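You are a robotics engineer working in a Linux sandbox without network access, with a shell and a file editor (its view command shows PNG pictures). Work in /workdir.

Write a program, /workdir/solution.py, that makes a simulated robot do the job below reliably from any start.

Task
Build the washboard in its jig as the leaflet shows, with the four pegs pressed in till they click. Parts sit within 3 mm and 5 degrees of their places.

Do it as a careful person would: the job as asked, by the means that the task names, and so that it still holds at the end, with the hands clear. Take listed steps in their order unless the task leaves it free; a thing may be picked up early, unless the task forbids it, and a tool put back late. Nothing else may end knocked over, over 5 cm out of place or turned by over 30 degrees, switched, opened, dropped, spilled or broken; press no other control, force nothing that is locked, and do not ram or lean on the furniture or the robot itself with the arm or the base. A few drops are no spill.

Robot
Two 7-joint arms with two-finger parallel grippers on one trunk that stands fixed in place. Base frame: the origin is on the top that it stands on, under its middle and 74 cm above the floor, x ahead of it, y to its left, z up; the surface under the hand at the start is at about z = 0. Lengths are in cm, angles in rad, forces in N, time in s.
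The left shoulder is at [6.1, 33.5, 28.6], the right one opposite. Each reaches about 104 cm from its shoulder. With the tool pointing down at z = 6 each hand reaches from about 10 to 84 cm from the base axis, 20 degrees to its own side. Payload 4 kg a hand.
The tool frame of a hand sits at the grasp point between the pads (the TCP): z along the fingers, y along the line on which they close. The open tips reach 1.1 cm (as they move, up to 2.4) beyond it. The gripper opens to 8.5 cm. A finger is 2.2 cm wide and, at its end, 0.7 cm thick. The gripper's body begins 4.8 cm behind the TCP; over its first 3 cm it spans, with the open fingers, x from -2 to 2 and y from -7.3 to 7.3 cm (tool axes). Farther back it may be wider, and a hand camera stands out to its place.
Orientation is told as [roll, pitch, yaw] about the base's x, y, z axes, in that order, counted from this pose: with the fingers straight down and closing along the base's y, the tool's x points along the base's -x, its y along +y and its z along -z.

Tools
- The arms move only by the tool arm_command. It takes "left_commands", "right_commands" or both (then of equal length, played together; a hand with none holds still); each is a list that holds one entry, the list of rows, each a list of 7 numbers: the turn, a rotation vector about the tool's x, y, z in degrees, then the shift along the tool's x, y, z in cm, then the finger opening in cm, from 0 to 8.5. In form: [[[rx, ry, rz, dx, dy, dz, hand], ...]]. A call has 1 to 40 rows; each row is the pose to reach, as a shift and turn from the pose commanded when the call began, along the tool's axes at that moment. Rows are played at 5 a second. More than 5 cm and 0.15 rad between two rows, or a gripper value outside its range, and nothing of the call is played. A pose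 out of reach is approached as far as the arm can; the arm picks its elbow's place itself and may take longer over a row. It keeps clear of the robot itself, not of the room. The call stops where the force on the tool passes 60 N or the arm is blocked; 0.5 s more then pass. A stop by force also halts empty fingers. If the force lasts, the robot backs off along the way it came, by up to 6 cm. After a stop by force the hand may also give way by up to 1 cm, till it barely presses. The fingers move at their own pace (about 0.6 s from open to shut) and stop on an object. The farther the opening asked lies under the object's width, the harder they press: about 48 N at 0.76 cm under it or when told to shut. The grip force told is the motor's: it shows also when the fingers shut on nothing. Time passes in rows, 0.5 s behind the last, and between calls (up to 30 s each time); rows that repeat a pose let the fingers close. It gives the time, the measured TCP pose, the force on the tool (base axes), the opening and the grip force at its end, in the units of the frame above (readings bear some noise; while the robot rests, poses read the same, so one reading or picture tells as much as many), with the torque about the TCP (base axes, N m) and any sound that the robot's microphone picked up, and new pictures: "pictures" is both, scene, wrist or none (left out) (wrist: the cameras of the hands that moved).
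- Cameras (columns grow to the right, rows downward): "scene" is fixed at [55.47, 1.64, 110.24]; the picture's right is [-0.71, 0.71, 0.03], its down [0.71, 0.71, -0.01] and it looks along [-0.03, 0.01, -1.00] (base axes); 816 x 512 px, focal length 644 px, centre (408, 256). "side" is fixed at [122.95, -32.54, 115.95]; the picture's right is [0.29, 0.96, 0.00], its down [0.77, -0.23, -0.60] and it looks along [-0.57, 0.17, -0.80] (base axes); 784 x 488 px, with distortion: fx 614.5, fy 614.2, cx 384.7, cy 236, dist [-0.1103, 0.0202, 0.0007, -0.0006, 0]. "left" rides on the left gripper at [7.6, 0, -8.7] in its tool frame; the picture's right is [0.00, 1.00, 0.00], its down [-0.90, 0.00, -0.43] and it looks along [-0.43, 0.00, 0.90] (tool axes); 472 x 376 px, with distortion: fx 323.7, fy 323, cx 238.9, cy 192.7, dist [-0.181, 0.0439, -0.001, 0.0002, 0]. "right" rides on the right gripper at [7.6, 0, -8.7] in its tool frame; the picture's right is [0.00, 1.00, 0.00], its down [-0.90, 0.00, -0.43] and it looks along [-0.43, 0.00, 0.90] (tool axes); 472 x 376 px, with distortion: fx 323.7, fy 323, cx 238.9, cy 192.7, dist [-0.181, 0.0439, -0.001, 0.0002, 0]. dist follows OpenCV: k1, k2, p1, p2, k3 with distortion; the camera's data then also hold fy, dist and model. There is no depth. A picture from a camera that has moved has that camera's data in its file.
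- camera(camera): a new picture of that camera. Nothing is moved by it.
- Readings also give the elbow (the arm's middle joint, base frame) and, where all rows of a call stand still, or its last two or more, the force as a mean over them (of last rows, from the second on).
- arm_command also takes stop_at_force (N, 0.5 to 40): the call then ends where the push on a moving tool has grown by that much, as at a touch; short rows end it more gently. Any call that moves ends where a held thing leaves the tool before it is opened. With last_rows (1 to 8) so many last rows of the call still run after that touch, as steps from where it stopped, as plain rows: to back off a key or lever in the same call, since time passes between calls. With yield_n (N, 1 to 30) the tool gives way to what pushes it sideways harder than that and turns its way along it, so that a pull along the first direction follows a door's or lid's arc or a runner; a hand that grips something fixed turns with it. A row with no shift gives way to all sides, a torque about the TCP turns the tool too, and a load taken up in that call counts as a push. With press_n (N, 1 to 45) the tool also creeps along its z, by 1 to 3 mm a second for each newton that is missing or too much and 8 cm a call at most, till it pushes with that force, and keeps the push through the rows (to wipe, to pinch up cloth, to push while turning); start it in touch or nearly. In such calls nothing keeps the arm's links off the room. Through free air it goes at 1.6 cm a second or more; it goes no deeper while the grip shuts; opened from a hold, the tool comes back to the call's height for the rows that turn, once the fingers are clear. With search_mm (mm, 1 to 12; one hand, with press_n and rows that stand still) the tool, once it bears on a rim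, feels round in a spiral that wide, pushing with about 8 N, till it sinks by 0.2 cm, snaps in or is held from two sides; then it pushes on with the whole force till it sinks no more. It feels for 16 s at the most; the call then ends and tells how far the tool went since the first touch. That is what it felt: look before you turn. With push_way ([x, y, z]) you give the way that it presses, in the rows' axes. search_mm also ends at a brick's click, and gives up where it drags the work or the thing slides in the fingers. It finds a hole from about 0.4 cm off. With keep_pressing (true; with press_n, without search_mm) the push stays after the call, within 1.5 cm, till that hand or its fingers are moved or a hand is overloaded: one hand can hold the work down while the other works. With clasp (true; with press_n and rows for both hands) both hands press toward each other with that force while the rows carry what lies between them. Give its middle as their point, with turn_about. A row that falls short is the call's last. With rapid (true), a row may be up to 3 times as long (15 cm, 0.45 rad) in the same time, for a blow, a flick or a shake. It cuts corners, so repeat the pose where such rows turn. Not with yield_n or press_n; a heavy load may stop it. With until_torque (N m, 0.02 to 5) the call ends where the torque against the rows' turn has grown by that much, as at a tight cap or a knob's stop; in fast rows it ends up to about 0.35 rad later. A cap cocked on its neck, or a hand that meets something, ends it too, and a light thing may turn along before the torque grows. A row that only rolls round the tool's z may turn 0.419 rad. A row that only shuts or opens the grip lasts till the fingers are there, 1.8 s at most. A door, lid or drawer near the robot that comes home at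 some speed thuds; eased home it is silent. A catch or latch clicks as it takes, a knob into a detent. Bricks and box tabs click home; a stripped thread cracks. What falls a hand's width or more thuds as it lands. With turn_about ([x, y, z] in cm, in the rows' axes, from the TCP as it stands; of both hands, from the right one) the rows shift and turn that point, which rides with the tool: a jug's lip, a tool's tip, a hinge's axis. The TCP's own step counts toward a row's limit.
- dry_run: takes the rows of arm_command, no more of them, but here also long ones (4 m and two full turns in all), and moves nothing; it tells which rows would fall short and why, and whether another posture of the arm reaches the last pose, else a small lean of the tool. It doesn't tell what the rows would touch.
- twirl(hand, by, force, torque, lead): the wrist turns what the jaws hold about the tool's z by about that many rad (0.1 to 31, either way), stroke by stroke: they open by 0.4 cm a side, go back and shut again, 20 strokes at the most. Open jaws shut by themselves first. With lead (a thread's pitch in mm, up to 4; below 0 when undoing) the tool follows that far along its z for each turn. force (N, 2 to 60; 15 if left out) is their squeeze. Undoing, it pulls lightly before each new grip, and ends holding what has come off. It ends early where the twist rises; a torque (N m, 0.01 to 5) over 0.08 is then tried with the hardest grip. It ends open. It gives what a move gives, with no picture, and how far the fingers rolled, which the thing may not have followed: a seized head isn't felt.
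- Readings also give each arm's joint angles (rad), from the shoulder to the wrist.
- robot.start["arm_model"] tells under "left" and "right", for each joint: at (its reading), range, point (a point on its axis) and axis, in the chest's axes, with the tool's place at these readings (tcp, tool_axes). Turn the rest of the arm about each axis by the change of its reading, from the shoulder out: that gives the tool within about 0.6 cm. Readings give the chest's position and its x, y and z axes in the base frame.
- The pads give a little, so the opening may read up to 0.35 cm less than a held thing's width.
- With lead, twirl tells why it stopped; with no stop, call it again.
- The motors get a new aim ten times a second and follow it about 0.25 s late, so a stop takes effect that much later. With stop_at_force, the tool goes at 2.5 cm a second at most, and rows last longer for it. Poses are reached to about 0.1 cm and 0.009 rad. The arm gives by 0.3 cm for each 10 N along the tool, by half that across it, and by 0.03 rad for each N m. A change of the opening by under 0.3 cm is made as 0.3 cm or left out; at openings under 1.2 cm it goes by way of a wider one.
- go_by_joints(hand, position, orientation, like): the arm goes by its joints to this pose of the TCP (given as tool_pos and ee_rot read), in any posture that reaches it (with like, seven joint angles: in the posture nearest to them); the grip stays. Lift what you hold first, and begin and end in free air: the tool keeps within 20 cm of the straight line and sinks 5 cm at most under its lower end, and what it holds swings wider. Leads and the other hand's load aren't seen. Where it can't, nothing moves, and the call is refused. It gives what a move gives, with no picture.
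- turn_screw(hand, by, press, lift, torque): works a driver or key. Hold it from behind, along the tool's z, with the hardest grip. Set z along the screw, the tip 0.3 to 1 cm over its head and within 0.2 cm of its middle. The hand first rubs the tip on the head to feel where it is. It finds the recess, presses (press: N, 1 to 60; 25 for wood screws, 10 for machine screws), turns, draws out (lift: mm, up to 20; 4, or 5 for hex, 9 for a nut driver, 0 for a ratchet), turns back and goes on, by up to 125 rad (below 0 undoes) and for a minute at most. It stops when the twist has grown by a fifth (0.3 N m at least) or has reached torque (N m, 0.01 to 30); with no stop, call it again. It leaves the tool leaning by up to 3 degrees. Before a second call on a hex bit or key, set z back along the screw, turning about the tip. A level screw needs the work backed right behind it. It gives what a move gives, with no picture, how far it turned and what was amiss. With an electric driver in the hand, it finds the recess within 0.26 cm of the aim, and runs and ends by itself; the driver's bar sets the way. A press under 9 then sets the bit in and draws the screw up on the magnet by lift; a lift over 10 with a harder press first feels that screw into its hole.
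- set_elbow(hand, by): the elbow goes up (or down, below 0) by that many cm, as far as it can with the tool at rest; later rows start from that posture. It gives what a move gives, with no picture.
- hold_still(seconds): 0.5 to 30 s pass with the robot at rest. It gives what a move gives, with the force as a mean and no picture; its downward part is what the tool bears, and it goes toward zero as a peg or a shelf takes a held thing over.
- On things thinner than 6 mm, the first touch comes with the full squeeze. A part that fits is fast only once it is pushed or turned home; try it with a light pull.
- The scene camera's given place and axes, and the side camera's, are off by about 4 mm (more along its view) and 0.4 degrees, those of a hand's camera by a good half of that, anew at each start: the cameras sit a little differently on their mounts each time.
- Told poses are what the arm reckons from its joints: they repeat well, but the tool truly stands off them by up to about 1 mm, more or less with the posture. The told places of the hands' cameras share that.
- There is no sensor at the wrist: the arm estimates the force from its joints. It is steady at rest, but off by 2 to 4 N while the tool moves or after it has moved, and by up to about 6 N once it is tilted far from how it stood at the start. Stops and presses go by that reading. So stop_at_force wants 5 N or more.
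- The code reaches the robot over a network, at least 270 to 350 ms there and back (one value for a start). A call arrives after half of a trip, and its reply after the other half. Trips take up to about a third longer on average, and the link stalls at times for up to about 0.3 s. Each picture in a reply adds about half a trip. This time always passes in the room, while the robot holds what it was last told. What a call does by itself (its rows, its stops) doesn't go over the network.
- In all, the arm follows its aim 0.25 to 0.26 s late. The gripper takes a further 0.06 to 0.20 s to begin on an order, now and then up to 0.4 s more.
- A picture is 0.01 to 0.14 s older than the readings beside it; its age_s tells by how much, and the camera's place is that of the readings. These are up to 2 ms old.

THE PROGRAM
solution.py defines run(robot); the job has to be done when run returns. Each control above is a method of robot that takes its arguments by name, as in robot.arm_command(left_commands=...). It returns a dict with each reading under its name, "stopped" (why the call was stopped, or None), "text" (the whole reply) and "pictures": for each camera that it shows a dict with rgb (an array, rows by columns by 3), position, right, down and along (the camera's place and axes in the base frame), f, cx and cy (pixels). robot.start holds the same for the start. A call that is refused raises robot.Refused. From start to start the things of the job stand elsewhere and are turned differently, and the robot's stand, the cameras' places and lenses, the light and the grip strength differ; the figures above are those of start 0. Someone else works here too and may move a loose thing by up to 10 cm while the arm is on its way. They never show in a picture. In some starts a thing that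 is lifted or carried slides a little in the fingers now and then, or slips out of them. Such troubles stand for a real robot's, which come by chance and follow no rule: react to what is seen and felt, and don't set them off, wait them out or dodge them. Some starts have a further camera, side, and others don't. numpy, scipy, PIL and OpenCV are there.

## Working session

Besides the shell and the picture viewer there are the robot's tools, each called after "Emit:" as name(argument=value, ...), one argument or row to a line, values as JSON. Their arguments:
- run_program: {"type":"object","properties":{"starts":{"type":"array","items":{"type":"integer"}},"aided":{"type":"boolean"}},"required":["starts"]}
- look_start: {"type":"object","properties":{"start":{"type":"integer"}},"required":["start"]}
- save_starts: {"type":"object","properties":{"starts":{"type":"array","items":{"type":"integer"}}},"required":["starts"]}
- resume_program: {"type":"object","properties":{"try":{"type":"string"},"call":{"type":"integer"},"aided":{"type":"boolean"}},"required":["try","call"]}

Start 0 reads:
time: 0.0
left_tool_pos: [53.71, 8.65, 26.68]
left_ee_rot: [-0.001, -0.002, 0.0]
left_contact_force: [0.0, -0.1, 0.1]
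left_ft_torque: [0.01, 0.0, 0.0]
left_finger_gap: 8.52
left_grasp_force: 0.1
left_joint angles: [0.23, 0.614, -0.454, 1.192, 0.258, 1.388, 2.487]
left_elbow: [29.5, 28.1, 63.09]
right_tool_pos: [46.03, -36.7, 25.77]
right_ee_rot: [-0.002, 0.0, 0.0]
right_contact_force: [0.1, 0.0, -0.3]
right_ft_torque: [-0.01, 0.01, 0.0]
right_finger_gap: 8.52
right_grasp_force: 0.0
right_joint angles: [0.712, 0.421, 1.145, 1.73, -0.401, 1.253, -2.613]
right_elbow: [20.01, -22.12, 66.7]
chest position: [-0.0, -0.01, 28.59]
chest axes: [[1.0, 0.0, 0.0], [0.0, 1.0, 0.0], [0.0, 0.0, 1.0]]
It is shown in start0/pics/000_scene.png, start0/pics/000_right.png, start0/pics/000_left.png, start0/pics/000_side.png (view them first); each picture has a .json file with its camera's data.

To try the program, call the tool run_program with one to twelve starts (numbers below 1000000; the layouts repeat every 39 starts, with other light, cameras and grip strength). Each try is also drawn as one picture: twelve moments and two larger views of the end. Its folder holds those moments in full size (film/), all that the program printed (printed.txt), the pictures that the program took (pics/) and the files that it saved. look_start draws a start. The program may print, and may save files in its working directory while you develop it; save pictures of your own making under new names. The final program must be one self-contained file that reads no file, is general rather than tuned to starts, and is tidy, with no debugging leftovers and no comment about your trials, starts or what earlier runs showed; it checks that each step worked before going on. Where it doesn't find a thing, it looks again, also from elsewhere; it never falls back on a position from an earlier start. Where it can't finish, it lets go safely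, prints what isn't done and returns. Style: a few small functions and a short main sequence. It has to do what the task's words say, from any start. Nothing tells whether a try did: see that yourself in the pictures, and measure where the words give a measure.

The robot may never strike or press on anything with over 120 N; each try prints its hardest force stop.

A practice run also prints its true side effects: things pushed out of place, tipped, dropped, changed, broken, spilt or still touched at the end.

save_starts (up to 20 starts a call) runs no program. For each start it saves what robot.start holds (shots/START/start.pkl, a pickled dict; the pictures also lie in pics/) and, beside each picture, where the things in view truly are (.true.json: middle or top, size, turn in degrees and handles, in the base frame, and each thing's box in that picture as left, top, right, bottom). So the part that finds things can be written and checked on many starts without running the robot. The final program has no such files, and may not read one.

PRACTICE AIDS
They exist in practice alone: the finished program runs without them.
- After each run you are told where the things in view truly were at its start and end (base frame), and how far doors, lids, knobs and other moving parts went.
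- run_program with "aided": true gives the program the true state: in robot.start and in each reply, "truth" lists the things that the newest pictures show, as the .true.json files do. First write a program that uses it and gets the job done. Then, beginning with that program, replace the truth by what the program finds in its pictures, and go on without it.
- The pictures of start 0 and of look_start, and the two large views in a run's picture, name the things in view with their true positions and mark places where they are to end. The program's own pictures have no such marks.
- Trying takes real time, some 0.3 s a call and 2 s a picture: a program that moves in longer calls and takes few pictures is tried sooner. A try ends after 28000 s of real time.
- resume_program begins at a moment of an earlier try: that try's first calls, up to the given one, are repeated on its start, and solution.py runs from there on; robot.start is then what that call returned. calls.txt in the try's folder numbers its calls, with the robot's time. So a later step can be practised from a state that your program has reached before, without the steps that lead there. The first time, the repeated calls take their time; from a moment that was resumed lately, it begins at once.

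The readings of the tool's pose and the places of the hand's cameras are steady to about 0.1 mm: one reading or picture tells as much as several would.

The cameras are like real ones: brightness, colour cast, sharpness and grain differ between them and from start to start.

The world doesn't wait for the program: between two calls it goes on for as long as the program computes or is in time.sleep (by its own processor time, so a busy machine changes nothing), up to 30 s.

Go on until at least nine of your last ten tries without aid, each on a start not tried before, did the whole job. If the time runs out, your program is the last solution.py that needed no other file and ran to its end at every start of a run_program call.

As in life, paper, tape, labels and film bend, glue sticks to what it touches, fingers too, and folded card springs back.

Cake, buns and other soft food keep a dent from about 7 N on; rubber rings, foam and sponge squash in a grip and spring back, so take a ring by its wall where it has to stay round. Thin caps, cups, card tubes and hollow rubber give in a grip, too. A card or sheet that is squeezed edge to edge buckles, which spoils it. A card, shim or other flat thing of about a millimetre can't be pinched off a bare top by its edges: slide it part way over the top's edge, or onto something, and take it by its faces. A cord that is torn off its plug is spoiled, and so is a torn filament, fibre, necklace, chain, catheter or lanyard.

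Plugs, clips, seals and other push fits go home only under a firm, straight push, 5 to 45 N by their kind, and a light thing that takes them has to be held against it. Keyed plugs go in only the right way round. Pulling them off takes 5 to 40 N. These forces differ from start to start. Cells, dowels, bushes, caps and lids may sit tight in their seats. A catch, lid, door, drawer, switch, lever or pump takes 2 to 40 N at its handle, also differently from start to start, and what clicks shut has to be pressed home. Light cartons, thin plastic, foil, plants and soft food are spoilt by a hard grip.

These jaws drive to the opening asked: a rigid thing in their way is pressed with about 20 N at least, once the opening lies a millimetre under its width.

```bash
cd /workdir; ls -laR . | head -60; cat start0/pics/*.json
```

```text
.:
total 16
drwxr-xr-x  4 agent agent 4096 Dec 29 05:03 .
drwxr-xr-x 22 root  root  4096 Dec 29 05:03 ..
drwxr-xr-x  2 agent agent 4096 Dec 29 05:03 pics
drwxr-xr-x  3 agent agent 4096 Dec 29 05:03 start0

./pics:
total 8
drwxr-xr-x 2 agent agent 4096 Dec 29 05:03 .
drwxr-xr-x 4 agent agent 4096 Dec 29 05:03 ..

./start0:
total 12
drwxr-xr-x 3 agent agent 4096 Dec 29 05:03 .
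drwxr-xr-x 4 agent agent 4096 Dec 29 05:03 ..
drwxr-xr-x 2 agent agent 4096 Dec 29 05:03 pics

./start0/pics:
total 1484
drwxr-xr-x 2 agent agent   4096 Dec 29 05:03 .
drwxr-xr-x 3 agent agent   4096 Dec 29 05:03 ..
-rw-r--r-- 1 agent agent    268 Jan  1  1970 000_left.json
-rw-r--r-- 1 agent agent 233915 Jan  1  1970 000_left.png
-rw-r--r-- 1 agent agent    271 Jan  1  1970 000_right.json
-rw-r--r-- 1 agent agent 250494 Jan  1  1970 000_right.png
-rw-r--r-- 1 agent agent    196 Jan  1  1970 000_scene.json
-rw-r--r-- 1 agent agent 517786 Jan  1  1970 000_scene.png
-rw-r--r-- 1 agent agent    276 Jan  1  1970 000_side.json
-rw-r--r-- 1 agent agent 479293 Jan  1  1970 000_side.png
{"position": [46.19, 8.71, 35.4], "right": [-0.0003, 1.0, -0.0031], "down": [0.9017, 0.0017, 0.4323], "along": [0.4323, -0.0027, -0.9017], "f": 323.7, "cx": 238.9, "cy": 192.7, "fy": 323.0, "dist": [-0.181, 0.0439, -0.001, 0.0002, 0], "model": "radial", "age_s": 0.03}{"position": [38.55, -36.67, 34.44], "right": [-0.0006, 1.0, -0.0021], "down": [0.9021, 0.0015, 0.4314], "along": [0.4314, -0.0017, -0.9021], "f": 323.7, "cx": 238.9, "cy": 192.7, "fy": 323.0, "dist": [-0.181, 0.0439, -0.001, 0.0002, 0], "model": "radial", "age_s": 0.03}{"position": [55.47, 1.64, 110.24], "right": [-0.7068, 0.7068, 0.0309], "down": [0.7069, 0.7073, -0.0097], "along": [-0.0287, 0.015, -0.9995], "f": 644.1, "cx": 408.0, "cy": 256.0, "age_s": 0.107}{"position": [122.95, -32.54, 115.95], "right": [0.2865, 0.9581, 0.0], "down": [0.7695, -0.2302, -0.5957], "along": [-0.5707, 0.1707, -0.8032], "f": 614.5, "cx": 384.7, "cy": 236.0, "fy": 614.2, "dist": [-0.1103, 0.0202, 0.0007, -0.0006, 0], "model": "radial", "age_s": 0.097}
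```

View /workdir/start0/pics/000_scene.png

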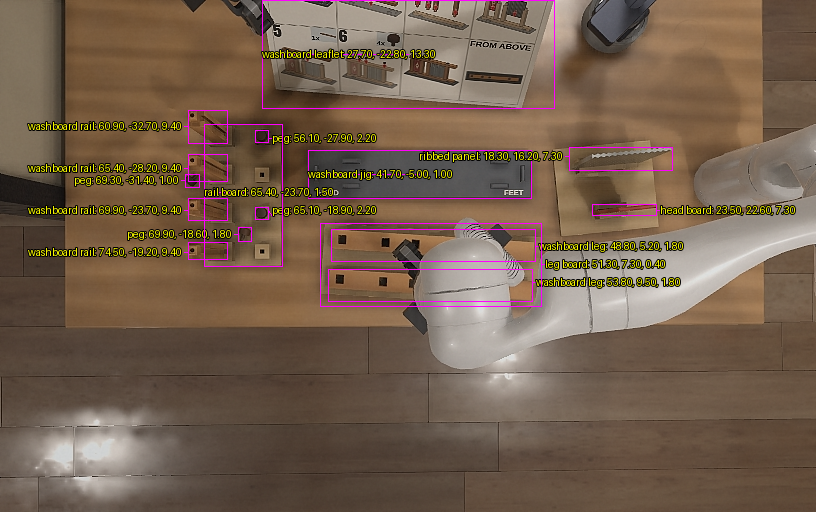

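View /workdir/start0/pics/000_right.png

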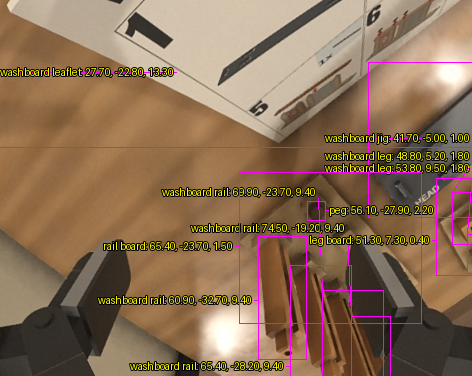

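View /workdir/start0/pics/000_left.png

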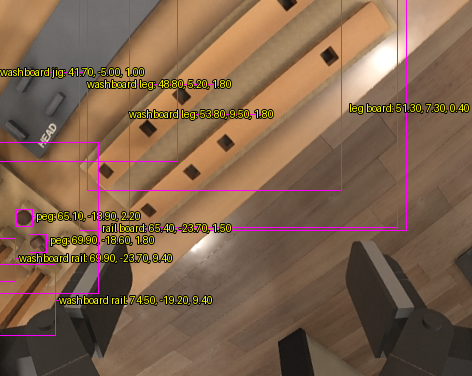

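View /workdir/start0/pics/000_side.png

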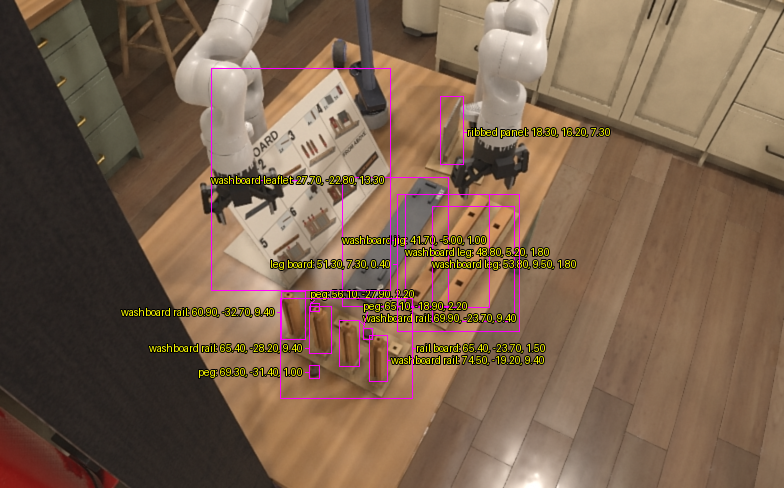

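Emit:
save_starts(
  starts=[0,1,2,3,4,5,6,7,8,9,10,11,12,13,14,15,16,17,18,19],
)

```text
shots/0: start.pkl, pics/000_scene.true.json, pics/000_right.true.json, pics/000_left.true.json, pics/000_side.true.json
shots/1: start.pkl, pics/000_scene.true.json, pics/000_right.true.json, pics/000_left.true.json, pics/000_side.true.json
shots/2: start.pkl, pics/000_scene.true.json, pics/000_right.true.json, pics/000_left.true.json, pics/000_side.true.json
shots/3: start.pkl, pics/000_scene.true.json, pics/000_right.true.json, pics/000_left.true.json, pics/000_side.true.json
shots/4: start.pkl, pics/000_scene.true.json, pics/000_right.true.json, pics/000_left.true.json, pics/000_side.true.json
shots/5: start.pkl, pics/000_scene.true.json, pics/000_right.true.json, pics/000_left.true.json, pics/000_side.true.json
shots/6: start.pkl, pics/000_scene.true.json, pics/000_right.true.json, pics/000_left.true.json, pics/000_side.true.json
shots/7: start.pkl, pics/000_scene.true.json, pics/000_right.true.json, pics/000_left.true.json, pics/000_side.true.json
shots/8: start.pkl, pics/000_scene.true.json, pics/000_right.true.json, pics/000_left.true.json, pics/000_side.true.json
shots/9: start.pkl, pics/000_scene.true.json, pics/000_right.true.json, pics/000_left.true.json, pics/000_side.true.json
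shots/10: start.pkl, pics/000_scene.true.json, pics/000_right.true.json, pics/000_left.true.json, pics/000_side.true.json
shots/11: start.pkl, pics/000_scene.true.json, pics/000_right.true.json, pics/000_left.true.json, pics/000_side.true.json
shots/12: start.pkl, pics/000_scene.true.json, pics/000_right.true.json, pics/000_left.true.json, pics/000_side.true.json
shots/13: start.pkl, pics/000_scene.true.json, pics/000_right.true.json, pics/000_left.true.json, pics/000_side.true.json
shots/14: start.pkl, pics/000_scene.true.json, pics/000_right.true.json, pics/000_left.true.json, pics/000_side.true.json
shots/15: start.pkl, pics/000_scene.true.json, pics/000_right.true.json, pics/000_left.true.json, pics/000_side.true.json
shots/16: start.pkl, pics/000_scene.true.json, pics/000_right.true.json, pics/000_left.true.json, pics/000_side.true.json
shots/17: start.pkl, pics/000_scene.true.json, pics/000_right.true.json, pics/000_left.true.json, pics/000_side.true.json
shots/18: start.pkl, pics/000_scene.true.json, pics/000_right.true.json, pics/000_left.true.json, pics/000_side.true.json
shots/19: start.pkl, pics/000_scene.true.json, pics/000_right.true.json, pics/000_left.true.json, pics/000_side.true.json
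```

```bash
cd /workdir; ls -R shots | head -40; nproc; free -g; python3 -c "import cv2,scipy,numpy,sys;print(cv2.__version__,scipy.__version__,numpy.__version__,sys.version)"; pip list 2>/dev/null
```

```text
shots:
0
1
10
11
12
13
14
15
16
17
18
19
2
3
4
5
6
7
8
9

shots/0:
pics
start.pkl

shots/0/pics:
000_left.json
000_left.png
000_left.true.json
000_right.json
000_right.png
000_right.true.json
000_scene.json
000_scene.png
000_scene.true.json
000_side.json
000_side.png
000_side.true.json

2
               total        used        free      shared  buff/cache   available
Mem:               3           0           3           0           0           3
Swap:              0           0           0
4.12.0 1.16.1 2.3.5 3.13.15 (main, Aug  5 2026, 12:25:43) [GCC 15.3.0]
```

Emit:
save_starts(
  starts=[20,21,22,23,24,25,26,27,28,29,30,31,32,33,34,35,36,37,38],
)

```text
shots/20: start.pkl, pics/000_scene.true.json, pics/000_right.true.json, pics/000_left.true.json, pics/000_side.true.json
shots/21: start.pkl, pics/000_scene.true.json, pics/000_right.true.json, pics/000_left.true.json, pics/000_side.true.json
shots/22: start.pkl, pics/000_scene.true.json, pics/000_right.true.json, pics/000_left.true.json, pics/000_side.true.json
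shots/23: start.pkl, pics/000_scene.true.json, pics/000_right.true.json, pics/000_left.true.json, pics/000_side.true.json
shots/24: start.pkl, pics/000_scene.true.json, pics/000_right.true.json, pics/000_left.true.json, pics/000_side.true.json
shots/25: start.pkl, pics/000_scene.true.json, pics/000_right.true.json, pics/000_left.true.json, pics/000_side.true.json
shots/26: start.pkl, pics/000_scene.true.json, pics/000_right.true.json, pics/000_left.true.json, pics/000_side.true.json
shots/27: start.pkl, pics/000_scene.true.json, pics/000_right.true.json, pics/000_left.true.json, pics/000_side.true.json
shots/28: start.pkl, pics/000_scene.true.json, pics/000_right.true.json, pics/000_left.true.json, pics/000_side.true.json
shots/29: start.pkl, pics/000_scene.true.json, pics/000_right.true.json, pics/000_left.true.json, pics/000_side.true.json
shots/30: start.pkl, pics/000_scene.true.json, pics/000_right.true.json, pics/000_left.true.json, pics/000_side.true.json
shots/31: start.pkl, pics/000_scene.true.json, pics/000_right.true.json, pics/000_left.true.json, pics/000_side.true.json
shots/32: start.pkl, pics/000_scene.true.json, pics/000_right.true.json, pics/000_left.true.json, pics/000_side.true.json
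shots/33: start.pkl, pics/000_scene.true.json, pics/000_right.true.json, pics/000_left.true.json, pics/000_side.true.json
shots/34: start.pkl, pics/000_scene.true.json, pics/000_right.true.json, pics/000_left.true.json, pics/000_side.true.json
shots/35: start.pkl, pics/000_scene.true.json, pics/000_right.true.json, pics/000_left.true.json, pics/000_side.true.json
shots/36: start.pkl, pics/000_scene.true.json, pics/000_right.true.json, pics/000_left.true.json, pics/000_side.true.json
shots/37: start.pkl, pics/000_scene.true.json, pics/000_right.true.json, pics/000_left.true.json, pics/000_side.true.json
shots/38: start.pkl, pics/000_scene.true.json, pics/000_right.true.json, pics/000_left.true.json, pics/000_side.true.json
```

```bash
cd /workdir; cat shots/0/pics/000_scene.true.json; echo; python3 -c "
import pickle
d=pickle.load(open('shots/0/start.pkl','rb'))
for k,v in d.items():
    if k=='pictures':
        for c,p in v.items(): print(c,{a:(b if a!='rgb' else b.shape) for a,b in p.items()})
    else: print(k,repr(v))
"
```

```text
{"time_s": 0.0, "things": [{"name": "washboard jig", "centre": [41.7, -5.0, 1.0], "size": [38.0, 8.0, 2.0], "yaw": 135.0, "tilt": 0, "foot_top_z": [0.0, 2.0], "box": [308, 150, 531, 198]}, {"name": "washboard leg", "centre": [53.8, 9.5, 1.8], "size": [34.0, 3.2, 2.0], "yaw": 131.0, "tilt": 0, "foot_top_z": [0.8, 2.8], "box": [328, 269, 532, 301]}, {"name": "washboard leg", "centre": [48.8, 5.2, 1.8], "size": [34.0, 3.2, 2.0], "yaw": 131.0, "tilt": 0, "foot_top_z": [0.8, 2.8], "box": [331, 229, 535, 261]}, {"name": "washboard rail", "centre": [74.5, -19.2, 9.4], "size": [2.4, 2.4, 16.8], "yaw": 135.0, "tilt": 0, "foot_top_z": [1.0, 17.8], "box": [188, 242, 227, 259]}, {"name": "washboard rail", "centre": [69.9, -23.7, 9.4], "size": [2.4,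 2.4, 16.8], "yaw": 135.0, "tilt": 0, "foot_top_z": [1.0, 17.8], "box": [188, 198, 227, 220]}, {"name": "washboard rail", "centre": [65.4, -28.2, 9.4], "size": [2.4, 2.4, 16.8], "yaw": 135.0, "tilt": 0, "foot_top_z": [1.0, 17.8], "box": [188, 154, 227, 181]}, {"name": "washboard rail", "centre": [60.9, -32.7, 9.4], "size": [2.4, 2.4, 16.8], "yaw": 135.0, "tilt": 0, "foot_top_z": [1.0, 17.8], "box": [188, 110, 227, 143]}, {"name": "head board", "centre": [23.5, 22.6, 7.3], "size": [5.9, 0.6, 12.9], "yaw": 141.0, "tilt": 2, "foot_top_z": [0.8, 13.8], "box": [592, 204, 656, 215]}, {"name": "ribbed panel", "centre": [18.3, 16.2, 7.3], "size": [12.2, 0.6, 12.9], "yaw": 141.0, "tilt": 0, "foot_top_z": [0.8, 13.7], "box": [569, 147, 672, 170]}, {"name": "peg", "centre": [69.9, -18.6, 1.8], "size": [1.9, 1.9, 2.4], "yaw": -152.0, "tilt": 90, "foot_top_z": [0.8, 2.7], "box": [238, 227, 251, 241]}, {"name": "peg", "centre": [65.1, -18.9, 2.2], "size": [1.9, 1.9, 2.4], "yaw": 135.0, "tilt": 0, "foot_top_z": [1.0, 3.4], "box": [255, 207, 268, 219]}, {"name": "peg", "centre": [69.3, -31.4, 1.0], "size": [1.9, 1.9, 2.4], "yaw": 0.0, "tilt": 90, "foot_top_z": [0.0, 1.9], "box": [185, 174, 199, 187]}, {"name": "peg", "centre": [56.1, -27.9, 2.2], "size": [1.9, 1.9, 2.4], "yaw": 135.0, "tilt": 0, "foot_top_z": [1.0, 3.4], "box": [255, 130, 268, 142]}, {"name": "leg board", "centre": [51.3, 7.3, 0.4], "size": [37.0, 12.0, 0.8], "yaw": 131.0, "tilt": 0, "foot_top_z": [0.0, 0.8], "box": [320, 223, 541, 306]}, {"name": "washboard leaflet", "centre": [27.7, -22.8, 13.3], "size": [42.0, 19.3, 26.5], "yaw": 131.0, "tilt": 0, "foot_top_z": [0.0, 26.5], "box": [262, 0, 554, 108]}, {"name": "rail board", "centre": [65.4, -23.7, 1.5], "size": [13.0, 24.0, 2.9], "yaw": 135.0, "tilt": 0, "foot_top_z":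 [0.0, 2.9], "box": [204, 124, 282, 266]}]}
stopped None
text 'time: 0.0\nleft_tool_pos: [53.71, 8.65, 26.68]\nleft_ee_rot: [-0.001, -0.002, 0.0]\nleft_contact_force: [0.0, -0.1, 0.1]\nleft_ft_torque: [0.01, 0.0, 0.0]\nleft_finger_gap: 8.52\nleft_grasp_force: 0.1\nleft_joint angles: [0.23, 0.614, -0.454, 1.192, 0.258, 1.388, 2.487]\nleft_elbow: [29.5, 28.1, 63.09]\nright_tool_pos: [46.03, -36.7, 25.77]\nright_ee_rot: [-0.002, 0.0, 0.0]\nright_contact_force: [0.1, 0.0, -0.3]\nright_ft_torque: [-0.01, 0.01, 0.0]\nright_finger_gap: 8.52\nright_grasp_force: 0.0\nright_joint angles: [0.712, 0.421, 1.145, 1.73, -0.401, 1.253, -2.613]\nright_elbow: [20.01, -22.12, 66.7]\nchest position: [-0.0, -0.01, 28.59]\nchest axes: [[1.0, 0.0, 0.0], [0.0, 1.0, 0.0], [0.0, 0.0, 1.0]]'
time 0.0
left_tool_pos [53.71, 8.65, 26.68]
left_ee_rot [-0.001, -0.002, 0.0]
left_contact_force [0.0, -0.1, 0.1]
left_ft_torque [0.01, 0.0, 0.0]
left_finger_gap 8.52
left_grasp_force 0.1
left_joint angles [0.23, 0.614, -0.454, 1.192, 0.258, 1.388, 2.487]
left_elbow [29.5, 28.1, 63.09]
right_tool_pos [46.03, -36.7, 25.77]
right_ee_rot [-0.002, 0.0, 0.0]
right_contact_force [0.1, 0.0, -0.3]
right_ft_torque [-0.01, 0.01, 0.0]
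right_finger_gap 8.52
right_grasp_force 0.0
right_joint angles [0.712, 0.421, 1.145, 1.73, -0.401, 1.253, -2.613]
right_elbow [20.01, -22.12, 66.7]
chest position [-0.0, -0.01, 28.59]
chest axes [[1.0, 0.0, 0.0], [0.0, 1.0, 0.0], [0.0, 0.0, 1.0]]
scene {'position': array([ 55.47,   1.64, 110.24]), 'right': array([-0.7068,  0.7068,  0.0309]), 'down': array([ 0.7069,  0.7073, -0.0097]), 'along': array([-0.0287,  0.015 , -0.9995]), 'f': 644.1, 'cx': 408.0, 'cy': 256.0, 'age_s': 0.107, 'rgb': (512, 816, 3)}
right {'position': array([ 38.55, -36.67,  34.44]), 'right': array([-6.0e-04,  1.0e+00, -2.1e-03]), 'down': array([0.9021, 0.0015, 0.4314]), 'along': array([ 0.4314, -0.0017, -0.9021]), 'f': 323.7, 'cx': 238.9, 'cy': 192.7, 'fy': 323.0, 'dist': array([-0.181 ,  0.0439, -0.001 ,  0.0002,  0.    ]), 'model': 'radial', 'age_s': 0.03, 'rgb': (376, 472, 3)}
left {'position': array([46.19,  8.71, 35.4 ]), 'right': array([-3.0e-04,  1.0e+00, -3.1e-03]), 'down': array([0.9017, 0.0017, 0.4323]), 'along': array([ 0.4323, -0.0027, -0.9017]), 'f': 323.7, 'cx': 238.9, 'cy': 192.7, 'fy': 323.0, 'dist': array([-0.181 ,  0.0439, -0.001 ,  0.0002,  0.    ]), 'model': 'radial', 'age_s': 0.03, 'rgb': (376, 472, 3)}
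side {'position': array([122.95, -32.54, 115.95]), 'right': array([0.2865, 0.9581, 0.    ]), 'down': array([ 0.7695, -0.2302, -0.5957]), 'along': array([-0.5707,  0.1707, -0.8032]), 'f': 614.5, 'cx': 384.7, 'cy': 236.0, 'fy': 614.2, 'dist': array([-0.1103,  0.0202,  0.0007, -0.0006,  0.    ]), 'model': 'radial', 'age_s': 0.097, 'rgb': (488, 784, 3)}
arm_model {'left': {'at': [0.22951, 0.6147, -0.45326, 1.19189, 0.25848, 1.38789, 2.48675], 'range': [[-3.05433, 3.05433], [-2.19911, 2.19911], [-3.05433, 3.05433], [0.03491, 2.53073], [-3.05433, 3.05433], [-2.04204, 2.04204], [-3.05433, 3.05433]], 'point': [[6.0, 33.0, -12.83], [6.12, 33.52, 0.0], [18.08, 31.38, 17.19], [29.54, 28.12, 34.54], [45.44, 15.11, 30.96], [53.69, 8.74, 29.06], [53.7, 8.68, 12.31]], 'axis': [[0.0, 0.0, -1.0], [0.2275, 0.9738, 0.0], [0.5616, -0.1312, 0.817], [0.5529, 0.794, -0.2525], [0.7796, -0.6, -0.1795], [0.6097, 0.7926, -0.0012], [0.0011, -0.0023, -1.0]], 'slides': [False, False, False, False, False, False, False], 'tcp': [53.71, 8.65, -1.89], 'tool_axes': [[-1.0, 0.0008, -0.0011], [0.0009, 1.0, -0.0023], [0.0011, -0.0023, -1.0]]}, 'right': {'at': [0.71122, 0.42097, 1.14494, 1.73049, -0.40108, 1.2528, -2.61241], 'range': [[-3.05433, 3.05433], [-2.19911, 2.19911], [-3.05433, 3.05433], [0.03491, 2.53073], [-3.05433, 3.05433], [-2.04204, 2.04204], [-3.05433, 3.05433]], 'point': [[6.0, -33.0, -12.83], [6.35, -33.41, 0.0], [13.28, -28.28, 19.2], [20.02, -22.12, 38.17], [37.34, -31.59, 31.43], [46.03, -36.66, 28.13], [46.04, -36.68, 11.38]], 'axis': [[0.0, 0.0, 1.0], [-0.6528, 0.7575, 0.0], [-0.3096, -0.2668, -0.9127], [0.36, 0.8555, -0.3722], [-0.8197, 0.4805, 0.3118], [0.5054, 0.8629, -0.0013], [-0.0001, 0.0016, 1.0]], 'slides': [False, False, False, False, False, False, False], 'tcp': [46.04, -36.7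, -2.82], 'tool_axes': [[-1.0, 0.0007, -0.0001], [0.0007, 1.0, -0.0016], [0.0001, -0.0016, -1.0]]}}
```

```bash
cd /workdir; mkdir -p v; cat > mont.py <<'E'
import sys,cv2,numpy as np
def mont(files,out,cols=3,scale=1.0,labels=None):
    ims=[]
    for i,f in enumerate(files):
        im=cv2.imread(f) if isinstance(f,str) else f.copy()
        if im is None: continue
        if scale!=1: im=cv2.resize(im,None,fx=scale,fy=scale,interpolation=cv2.INTER_AREA if scale<1 else cv2.INTER_CUBIC)
        cv2.putText(im,labels[i] if labels else (f[-30:] if isinstance(f,str) else str(i)),(3,14),0,0.45,(0,255,255),1)
        ims.append(im)
    h=max(i.shape[0] for i in ims);w=max(i.shape[1] for i in ims)
    rows=(len(ims)+cols-1)//cols
    M=np.zeros((rows*h,cols*w,3),np.uint8)
    for k,i in enumerate(ims): M[k//cols*h:k//cols*h+i.shape[0],k%cols*w:k%cols*w+i.shape[1]]=i
    cv2.imwrite(out,M)
if __name__=='__main__':
    mont(sys.argv[4:],sys.argv[1],int(sys.argv[2]),float(sys.argv[3]))
E
python3 mont.py v/a.png 3 0.8 shots/{0..11}/pics/000_scene.png
python3 mont.py v/b.png 3 0.8 shots/{0..11}/pics/000_side.png
python3 - <<'E'
import json,pickle
for s in range(39):
    d=pickle.load(open(f'shots/{s}/start.pkl','rb'))
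    print('==',s,list(d['pictures']),d['left_tool_pos'],d['left_ee_rot'],d['right_tool_pos'],d['right_ee_rot'],d['chest position'],d['pictures']['scene']['position'], d['pictures']['scene']['f'],d['pictures']['scene']['rgb'].shape,d['pictures']['left']['f'],d['pictures']['left']['rgb'].shape)
E
```

```text
== 0 ['scene', 'right', 'left', 'side'] [53.71, 8.65, 26.68] [-0.001, -0.002, 0.0] [46.03, -36.7, 25.77] [-0.002, 0.0, 0.0] [-0.0, -0.01, 28.59] [ 55.47   1.64 110.24] 644.1 (512, 816, 3) 323.7 (376, 472, 3)
== 1 ['scene', 'right', 'left', 'side'] [45.8, -4.12, 36.4] [0.0, 0.0, 0.002] [38.33, -45.24, 25.89] [0.0, 0.002, -0.002] [-0.01, 0.0, 28.57] [ 80.33  10.32 103.8 ] 612.2 (512, 816, 3) 323.7 (376, 472, 3)
== 2 ['scene', 'right', 'left', 'side'] [45.99, 0.63, 36.53] [-0.002, -0.004, 0.0] [44.89, -45.4, 29.14] [0.0, 0.0, 0.0] [-0.0, 0.02, 28.58] [ 81.36  -7.24 104.19] 620.5 (512, 816, 3) 323.7 (376, 472, 3)
== 3 ['scene', 'right', 'left', 'side'] [45.93, -2.31, 36.42] [0.0, 0.0, 0.002] [40.8, -51.46, 33.13] [0.002, 0.0, 0.0] [0.02, 0.01, 28.57] [ 75.6   -4.16 110.73] 656.1 (512, 816, 3) 323.7 (376, 472, 3)
== 4 ['scene', 'right', 'left', 'side'] [54.2, 3.09, 30.33] [0.002, 0.002, 0.0] [46.77, -50.84, 31.16] [0.0, 0.0, 0.0] [0.02, -0.01, 28.58] [ 79.87   3.84 105.99] 671.2 (512, 816, 3) 323.7 (376, 472, 3)
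== 5 ['scene', 'right', 'left', 'side'] [45.17, 8.54, 31.1] [0.0, 0.0, 0.0] [51.99, -46.45, 26.14] [0.0, 0.0, 0.0] [0.0, 0.02, 28.59] [ 78.89  27.49 140.23] 703.4 (512, 816, 3) 323.7 (376, 472, 3)
== 6 ['scene', 'right', 'left', 'side'] [53.88, -6.73, 28.78] [0.002, 0.002, 0.0] [40.33, -36.53, 34.96] [0.0, -0.004, -0.002] [0.0, -0.01, 28.57] [113.81  46.95  74.2 ] 678.8 (512, 816, 3) 323.7 (376, 472, 3)
== 7 ['scene', 'right', 'left', 'side'] [45.87, -2.91, 36.42] [0.0, 0.0, 0.0] [36.31, -45.63, 35.26] [0.0, 0.0, 0.002] [0.0, 0.01, 28.58] [ 82.02  -1.49 108.12] 702.3 (512, 816, 3) 323.7 (376, 472, 3)
== 8 ['scene', 'right', 'left', 'side'] [45.77, 4.54, 36.43] [-0.003, -0.002, 0.002] [49.61, -42.1, 30.42] [0.0, 0.0, 0.0] [0.01, 0.01, 28.61] [ 39.07 -19.93 107.06] 703.4 (512, 816, 3) 323.7 (376, 472, 3)
== 9 ['scene', 'right', 'left', 'side'] [46.01, 0.49, 36.41] [0.0, 0.0, 0.0] [44.16, -31.69, 28.14] [0.002, -0.002, 0.002] [-0.0, -0.01, 28.58] [ 69.43  26.21 103.69] 673.4 (512, 816, 3) 323.7 (376, 472, 3)
== 10 ['scene', 'right', 'left', 'side'] [45.9, 2.86, 36.18] [0.0, 0.0, 0.0] [40.83, -49.79, 30.73] [0.0, 0.002, 0.0] [-0.0, -0.01, 28.57] [ 83.15   7.83 105.75] 684.2 (512, 816, 3) 323.7 (376, 472, 3)
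== 11 ['scene', 'right', 'left', 'side'] [45.85, -3.97, 36.48] [0.0, -0.002, 0.002] [47.22, -46.99, 31.56] [0.0, 0.0, 0.0] [-0.01, 0.02, 28.58] [ 93.21 -21.43 135.85] 703.4 (512, 816, 3) 323.7 (376, 472, 3)
== 12 ['scene', 'right', 'left', 'side'] [45.95, 1.45, 36.4] [0.0, 0.0, 0.0] [36.9, -50.65, 33.91] [0.002, 0.0, 0.0] [-0.01, -0.0, 28.58] [ 77.89   2.29 109.62] 663.5 (512, 816, 3) 323.7 (376, 472, 3)
== 13 ['scene', 'right', 'left', 'side'] [54.36, -1.64, 29.72] [0.0, 0.0, 0.0] [44.51, -44.22, 32.2] [-0.002, -0.002, 0.0] [-0.0, 0.01, 28.57] [ 87.53   2.39 104.12] 652.9 (512, 816, 3) 323.7 (376, 472, 3)
== 14 ['scene', 'right', 'left', 'side'] [45.85, 3.46, 36.37] [0.002, 0.0, 0.0] [42.72, -33.66, 29.2] [0.0, -0.002, -0.002] [-0.02, -0.0, 28.57] [ 51.21  -7.47 110.78] 550.5 (512, 816, 3) 323.7 (376, 472, 3)
== 15 ['scene', 'right', 'left', 'side'] [45.56, -5.82, 36.42] [0.0, 0.0, 0.0] [38.01, -49.86, 35.28] [-0.004, 0.003, 0.002] [0.01, 0.01, 28.57] [ 88.34 -26.71 106.73] 579.9 (512, 816, 3) 323.7 (376, 472, 3)
== 16 ['scene', 'right', 'left', 'side'] [37.38, -4.66, 28.34] [-0.002, -0.002, 0.002] [44.83, -43.78, 26.17] [0.002, 0.0, 0.003] [0.0, 0.02, 28.58] [ 76.69   7.73 103.72] 613.9 (512, 816, 3) 323.7 (376, 472, 3)
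== 17 ['scene', 'right', 'left', 'side'] [54.28, 2.53, 30.19] [0.0, 0.0, 0.0] [47.13, -53.7, 33.45] [-0.002, -0.002, 0.0] [-0.01, 0.0, 28.59] [ 83.72  -2.26 108.04] 699.6 (512, 816, 3) 323.7 (376, 472, 3)
== 18 ['scene', 'right', 'left', 'side'] [45.98, 0.28, 36.38] [0.0, 0.0, 0.0] [45.79, -50.29, 26.05] [0.0, 0.0, 0.002] [0.01, -0.01, 28.58] [ 78.47 -15.26 106.2 ] 623.0 (512, 816, 3) 323.7 (376, 472, 3)
== 19 ['scene', 'right', 'left', 'side'] [54.25, -1.55, 28.17] [0.0, 0.002, 0.0] [39.23, -48.93, 31.93] [0.002, -0.002, 0.0] [0.02, -0.01, 28.59] [ 42.46  -6.81 145.59] 703.4 (512, 816, 3) 323.7 (376, 472, 3)
== 20 ['scene', 'right', 'left', 'side'] [54.29, -1.16, 29.1] [0.0, 0.0, 0.005] [42.52, -43.38, 28.65] [-0.002, -0.002, 0.0] [0.01, 0.0, 28.58] [ 78.88  -2.28 105.28] 685.6 (512, 816, 3) 323.7 (376, 472, 3)
== 21 ['scene', 'right', 'left', 'side'] [45.79, -4.0, 36.41] [0.0, 0.0, 0.0] [45.75, -45.05, 35.35] [0.0, -0.001, 0.0] [-0.0, 0.01, 28.6] [ 88.79 -16.32 101.89] 652.9 (512, 816, 3) 323.7 (376, 472, 3)
== 22 ['scene', 'right', 'left', 'side'] [45.95, 2.03, 36.39] [0.0, 0.0, 0.0] [46.62, -52.55, 27.21] [0.0, 0.0, 0.0] [0.02, -0.01, 28.57] [ 78.37 -23.04 106.47] 593.1 (512, 816, 3) 323.7 (376, 472, 3)
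== 23 ['scene', 'right', 'left', 'side'] [45.81, 3.6, 36.44] [0.0, 0.0, 0.0] [41.43, -47.1, 28.89] [0.0, -0.002, 0.002] [0.0, 0.0, 28.59] [ 86.54  -6.42 103.86] 682.1 (512, 816, 3) 323.7 (376, 472, 3)
== 24 ['scene', 'right', 'left', 'side'] [45.79, -4.5, 36.46] [0.0, -0.002, 0.0] [36.04, -50.15, 36.43] [0.0, -0.001, 0.0] [0.01, 0.0, 28.58] [ 81.28   9.86 109.71] 590.8 (512, 816, 3) 323.7 (376, 472, 3)
== 25 ['scene', 'right', 'left', 'side'] [45.35, 7.55, 34.19] [0.0, 0.0, 0.0] [45.6, -45.81, 26.73] [-0.001, -0.002, 0.0] [0.01, -0.0, 28.59] [ 70.1   27.43 138.39] 703.4 (512, 816, 3) 323.7 (376, 472, 3)
== 26 ['scene', 'right', 'left', 'side'] [45.97, 0.0, 36.44] [0.0, 0.0, 0.0] [37.15, -52.57, 36.43] [0.0, 0.0, 0.0] [-0.01, 0.0, 28.58] [ 93.01  -2.51 106.74] 703.4 (512, 816, 3) 323.7 (376, 472, 3)
== 27 ['scene', 'right', 'left', 'side'] [45.95, -2.44, 36.44] [0.0, 0.0, 0.0] [38.94, -43.82, 25.77] [0.003, 0.0, 0.002] [-0.01, 0.0, 28.58] [ 74.24  -8.79 107.67] 591.8 (512, 816, 3) 323.7 (376, 472, 3)
== 28 ['scene', 'right', 'left', 'side'] [54.39, -0.31, 27.79] [0.0, -0.002, 0.002] [43.18, -45.44, 33.46] [0.0, -0.002, 0.0] [-0.0, -0.01, 28.58] [ 31.85   7.43 140.57] 658.6 (512, 816, 3) 323.7 (376, 472, 3)
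== 29 ['scene', 'right', 'left', 'side'] [54.36, 1.43, 29.93] [0.0, 0.0, 0.0] [29.14, -73.42, 27.84] [-0.002, 0.0, 0.0] [0.01, 0.01, 28.6] [ 20.33 -28.67 123.86] 703.4 (512, 816, 3) 323.7 (376, 472, 3)
== 30 ['scene', 'right', 'left', 'side'] [54.29, 2.15, 29.68] [0.0, 0.0, 0.0] [42.92, -45.77, 30.43] [0.0, -0.002, 0.0] [-0.01, 0.0, 28.59] [ 77.37 -22.35 103.62] 558.6 (512, 816, 3) 323.7 (376, 472, 3)
== 31 ['scene', 'right', 'left', 'side'] [54.18, 3.93, 28.37] [0.0, 0.0, -0.002] [48.63, -38.95, 26.03] [0.0, 0.0, 0.0] [0.0, 0.01, 28.58] [ 43.66 -10.05 107.41] 703.4 (512, 816, 3) 323.7 (376, 472, 3)
== 32 ['scene', 'right', 'left', 'side'] [54.25, 3.35, 29.8] [0.0, 0.0, 0.0] [45.27, -43.42, 34.93] [-0.002, -0.002, 0.0] [0.01, -0.0, 28.57] [ 80.11 -23.04 102.5 ] 583.8 (512, 816, 3) 323.7 (376, 472, 3)
== 33 ['scene', 'right', 'left', 'side'] [54.29, 0.9, 29.91] [0.0, 0.0, 0.0] [44.16, -44.53, 35.49] [-0.002, -0.002, 0.003] [0.01, 0.0, 28.59] [ 63.75  -6.46 111.6 ] 597.4 (512, 816, 3) 323.7 (376, 472, 3)
== 34 ['scene', 'right', 'left', 'side'] [45.15, 8.45, 28.95] [0.0, 0.002, 0.0] [48.51, -48.9, 28.28] [0.0, -0.001, 0.0] [-0.01, 0.0, 28.58] [ 82.09   5.74 105.27] 541.2 (512, 816, 3) 323.7 (376, 472, 3)
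== 35 ['scene', 'right', 'left', 'side'] [54.13, 4.88, 29.96] [0.0, 0.0, 0.0] [43.91, -32.08, 30.89] [0.0, -0.002, 0.0] [-0.01, 0.02, 28.59] [ 31.45 -21.94 140.38] 703.4 (512, 816, 3) 323.7 (376, 472, 3)
== 36 ['scene', 'right', 'left', 'side'] [45.97, 0.84, 36.42] [0.0, 0.0, 0.002] [41.11, -46.26, 33.4] [0.0, 0.0, 0.0] [0.01, 0.0, 28.58] [ 87.15  10.48 102.58] 630.4 (512, 816, 3) 323.7 (376, 472, 3)
== 37 ['scene', 'right', 'left', 'side'] [45.9, -3.31, 36.41] [0.0, 0.0, 0.002] [38.29, -49.93, 27.75] [0.0, 0.0, 0.002] [0.0, -0.01, 28.59] [ 82.08 -11.11 108.22] 612.2 (512, 816, 3) 323.7 (376, 472, 3)
== 38 ['scene', 'right', 'left', 'side'] [45.89, -2.64, 36.42] [0.0, 0.0, 0.0] [44.83, -46.78, 33.54] [0.0, 0.0, -0.002] [-0.0, -0.02, 28.57] [ 80.57 -19.79 106.12] 547.3 (512, 816, 3) 323.7 (376, 472, 3)
```

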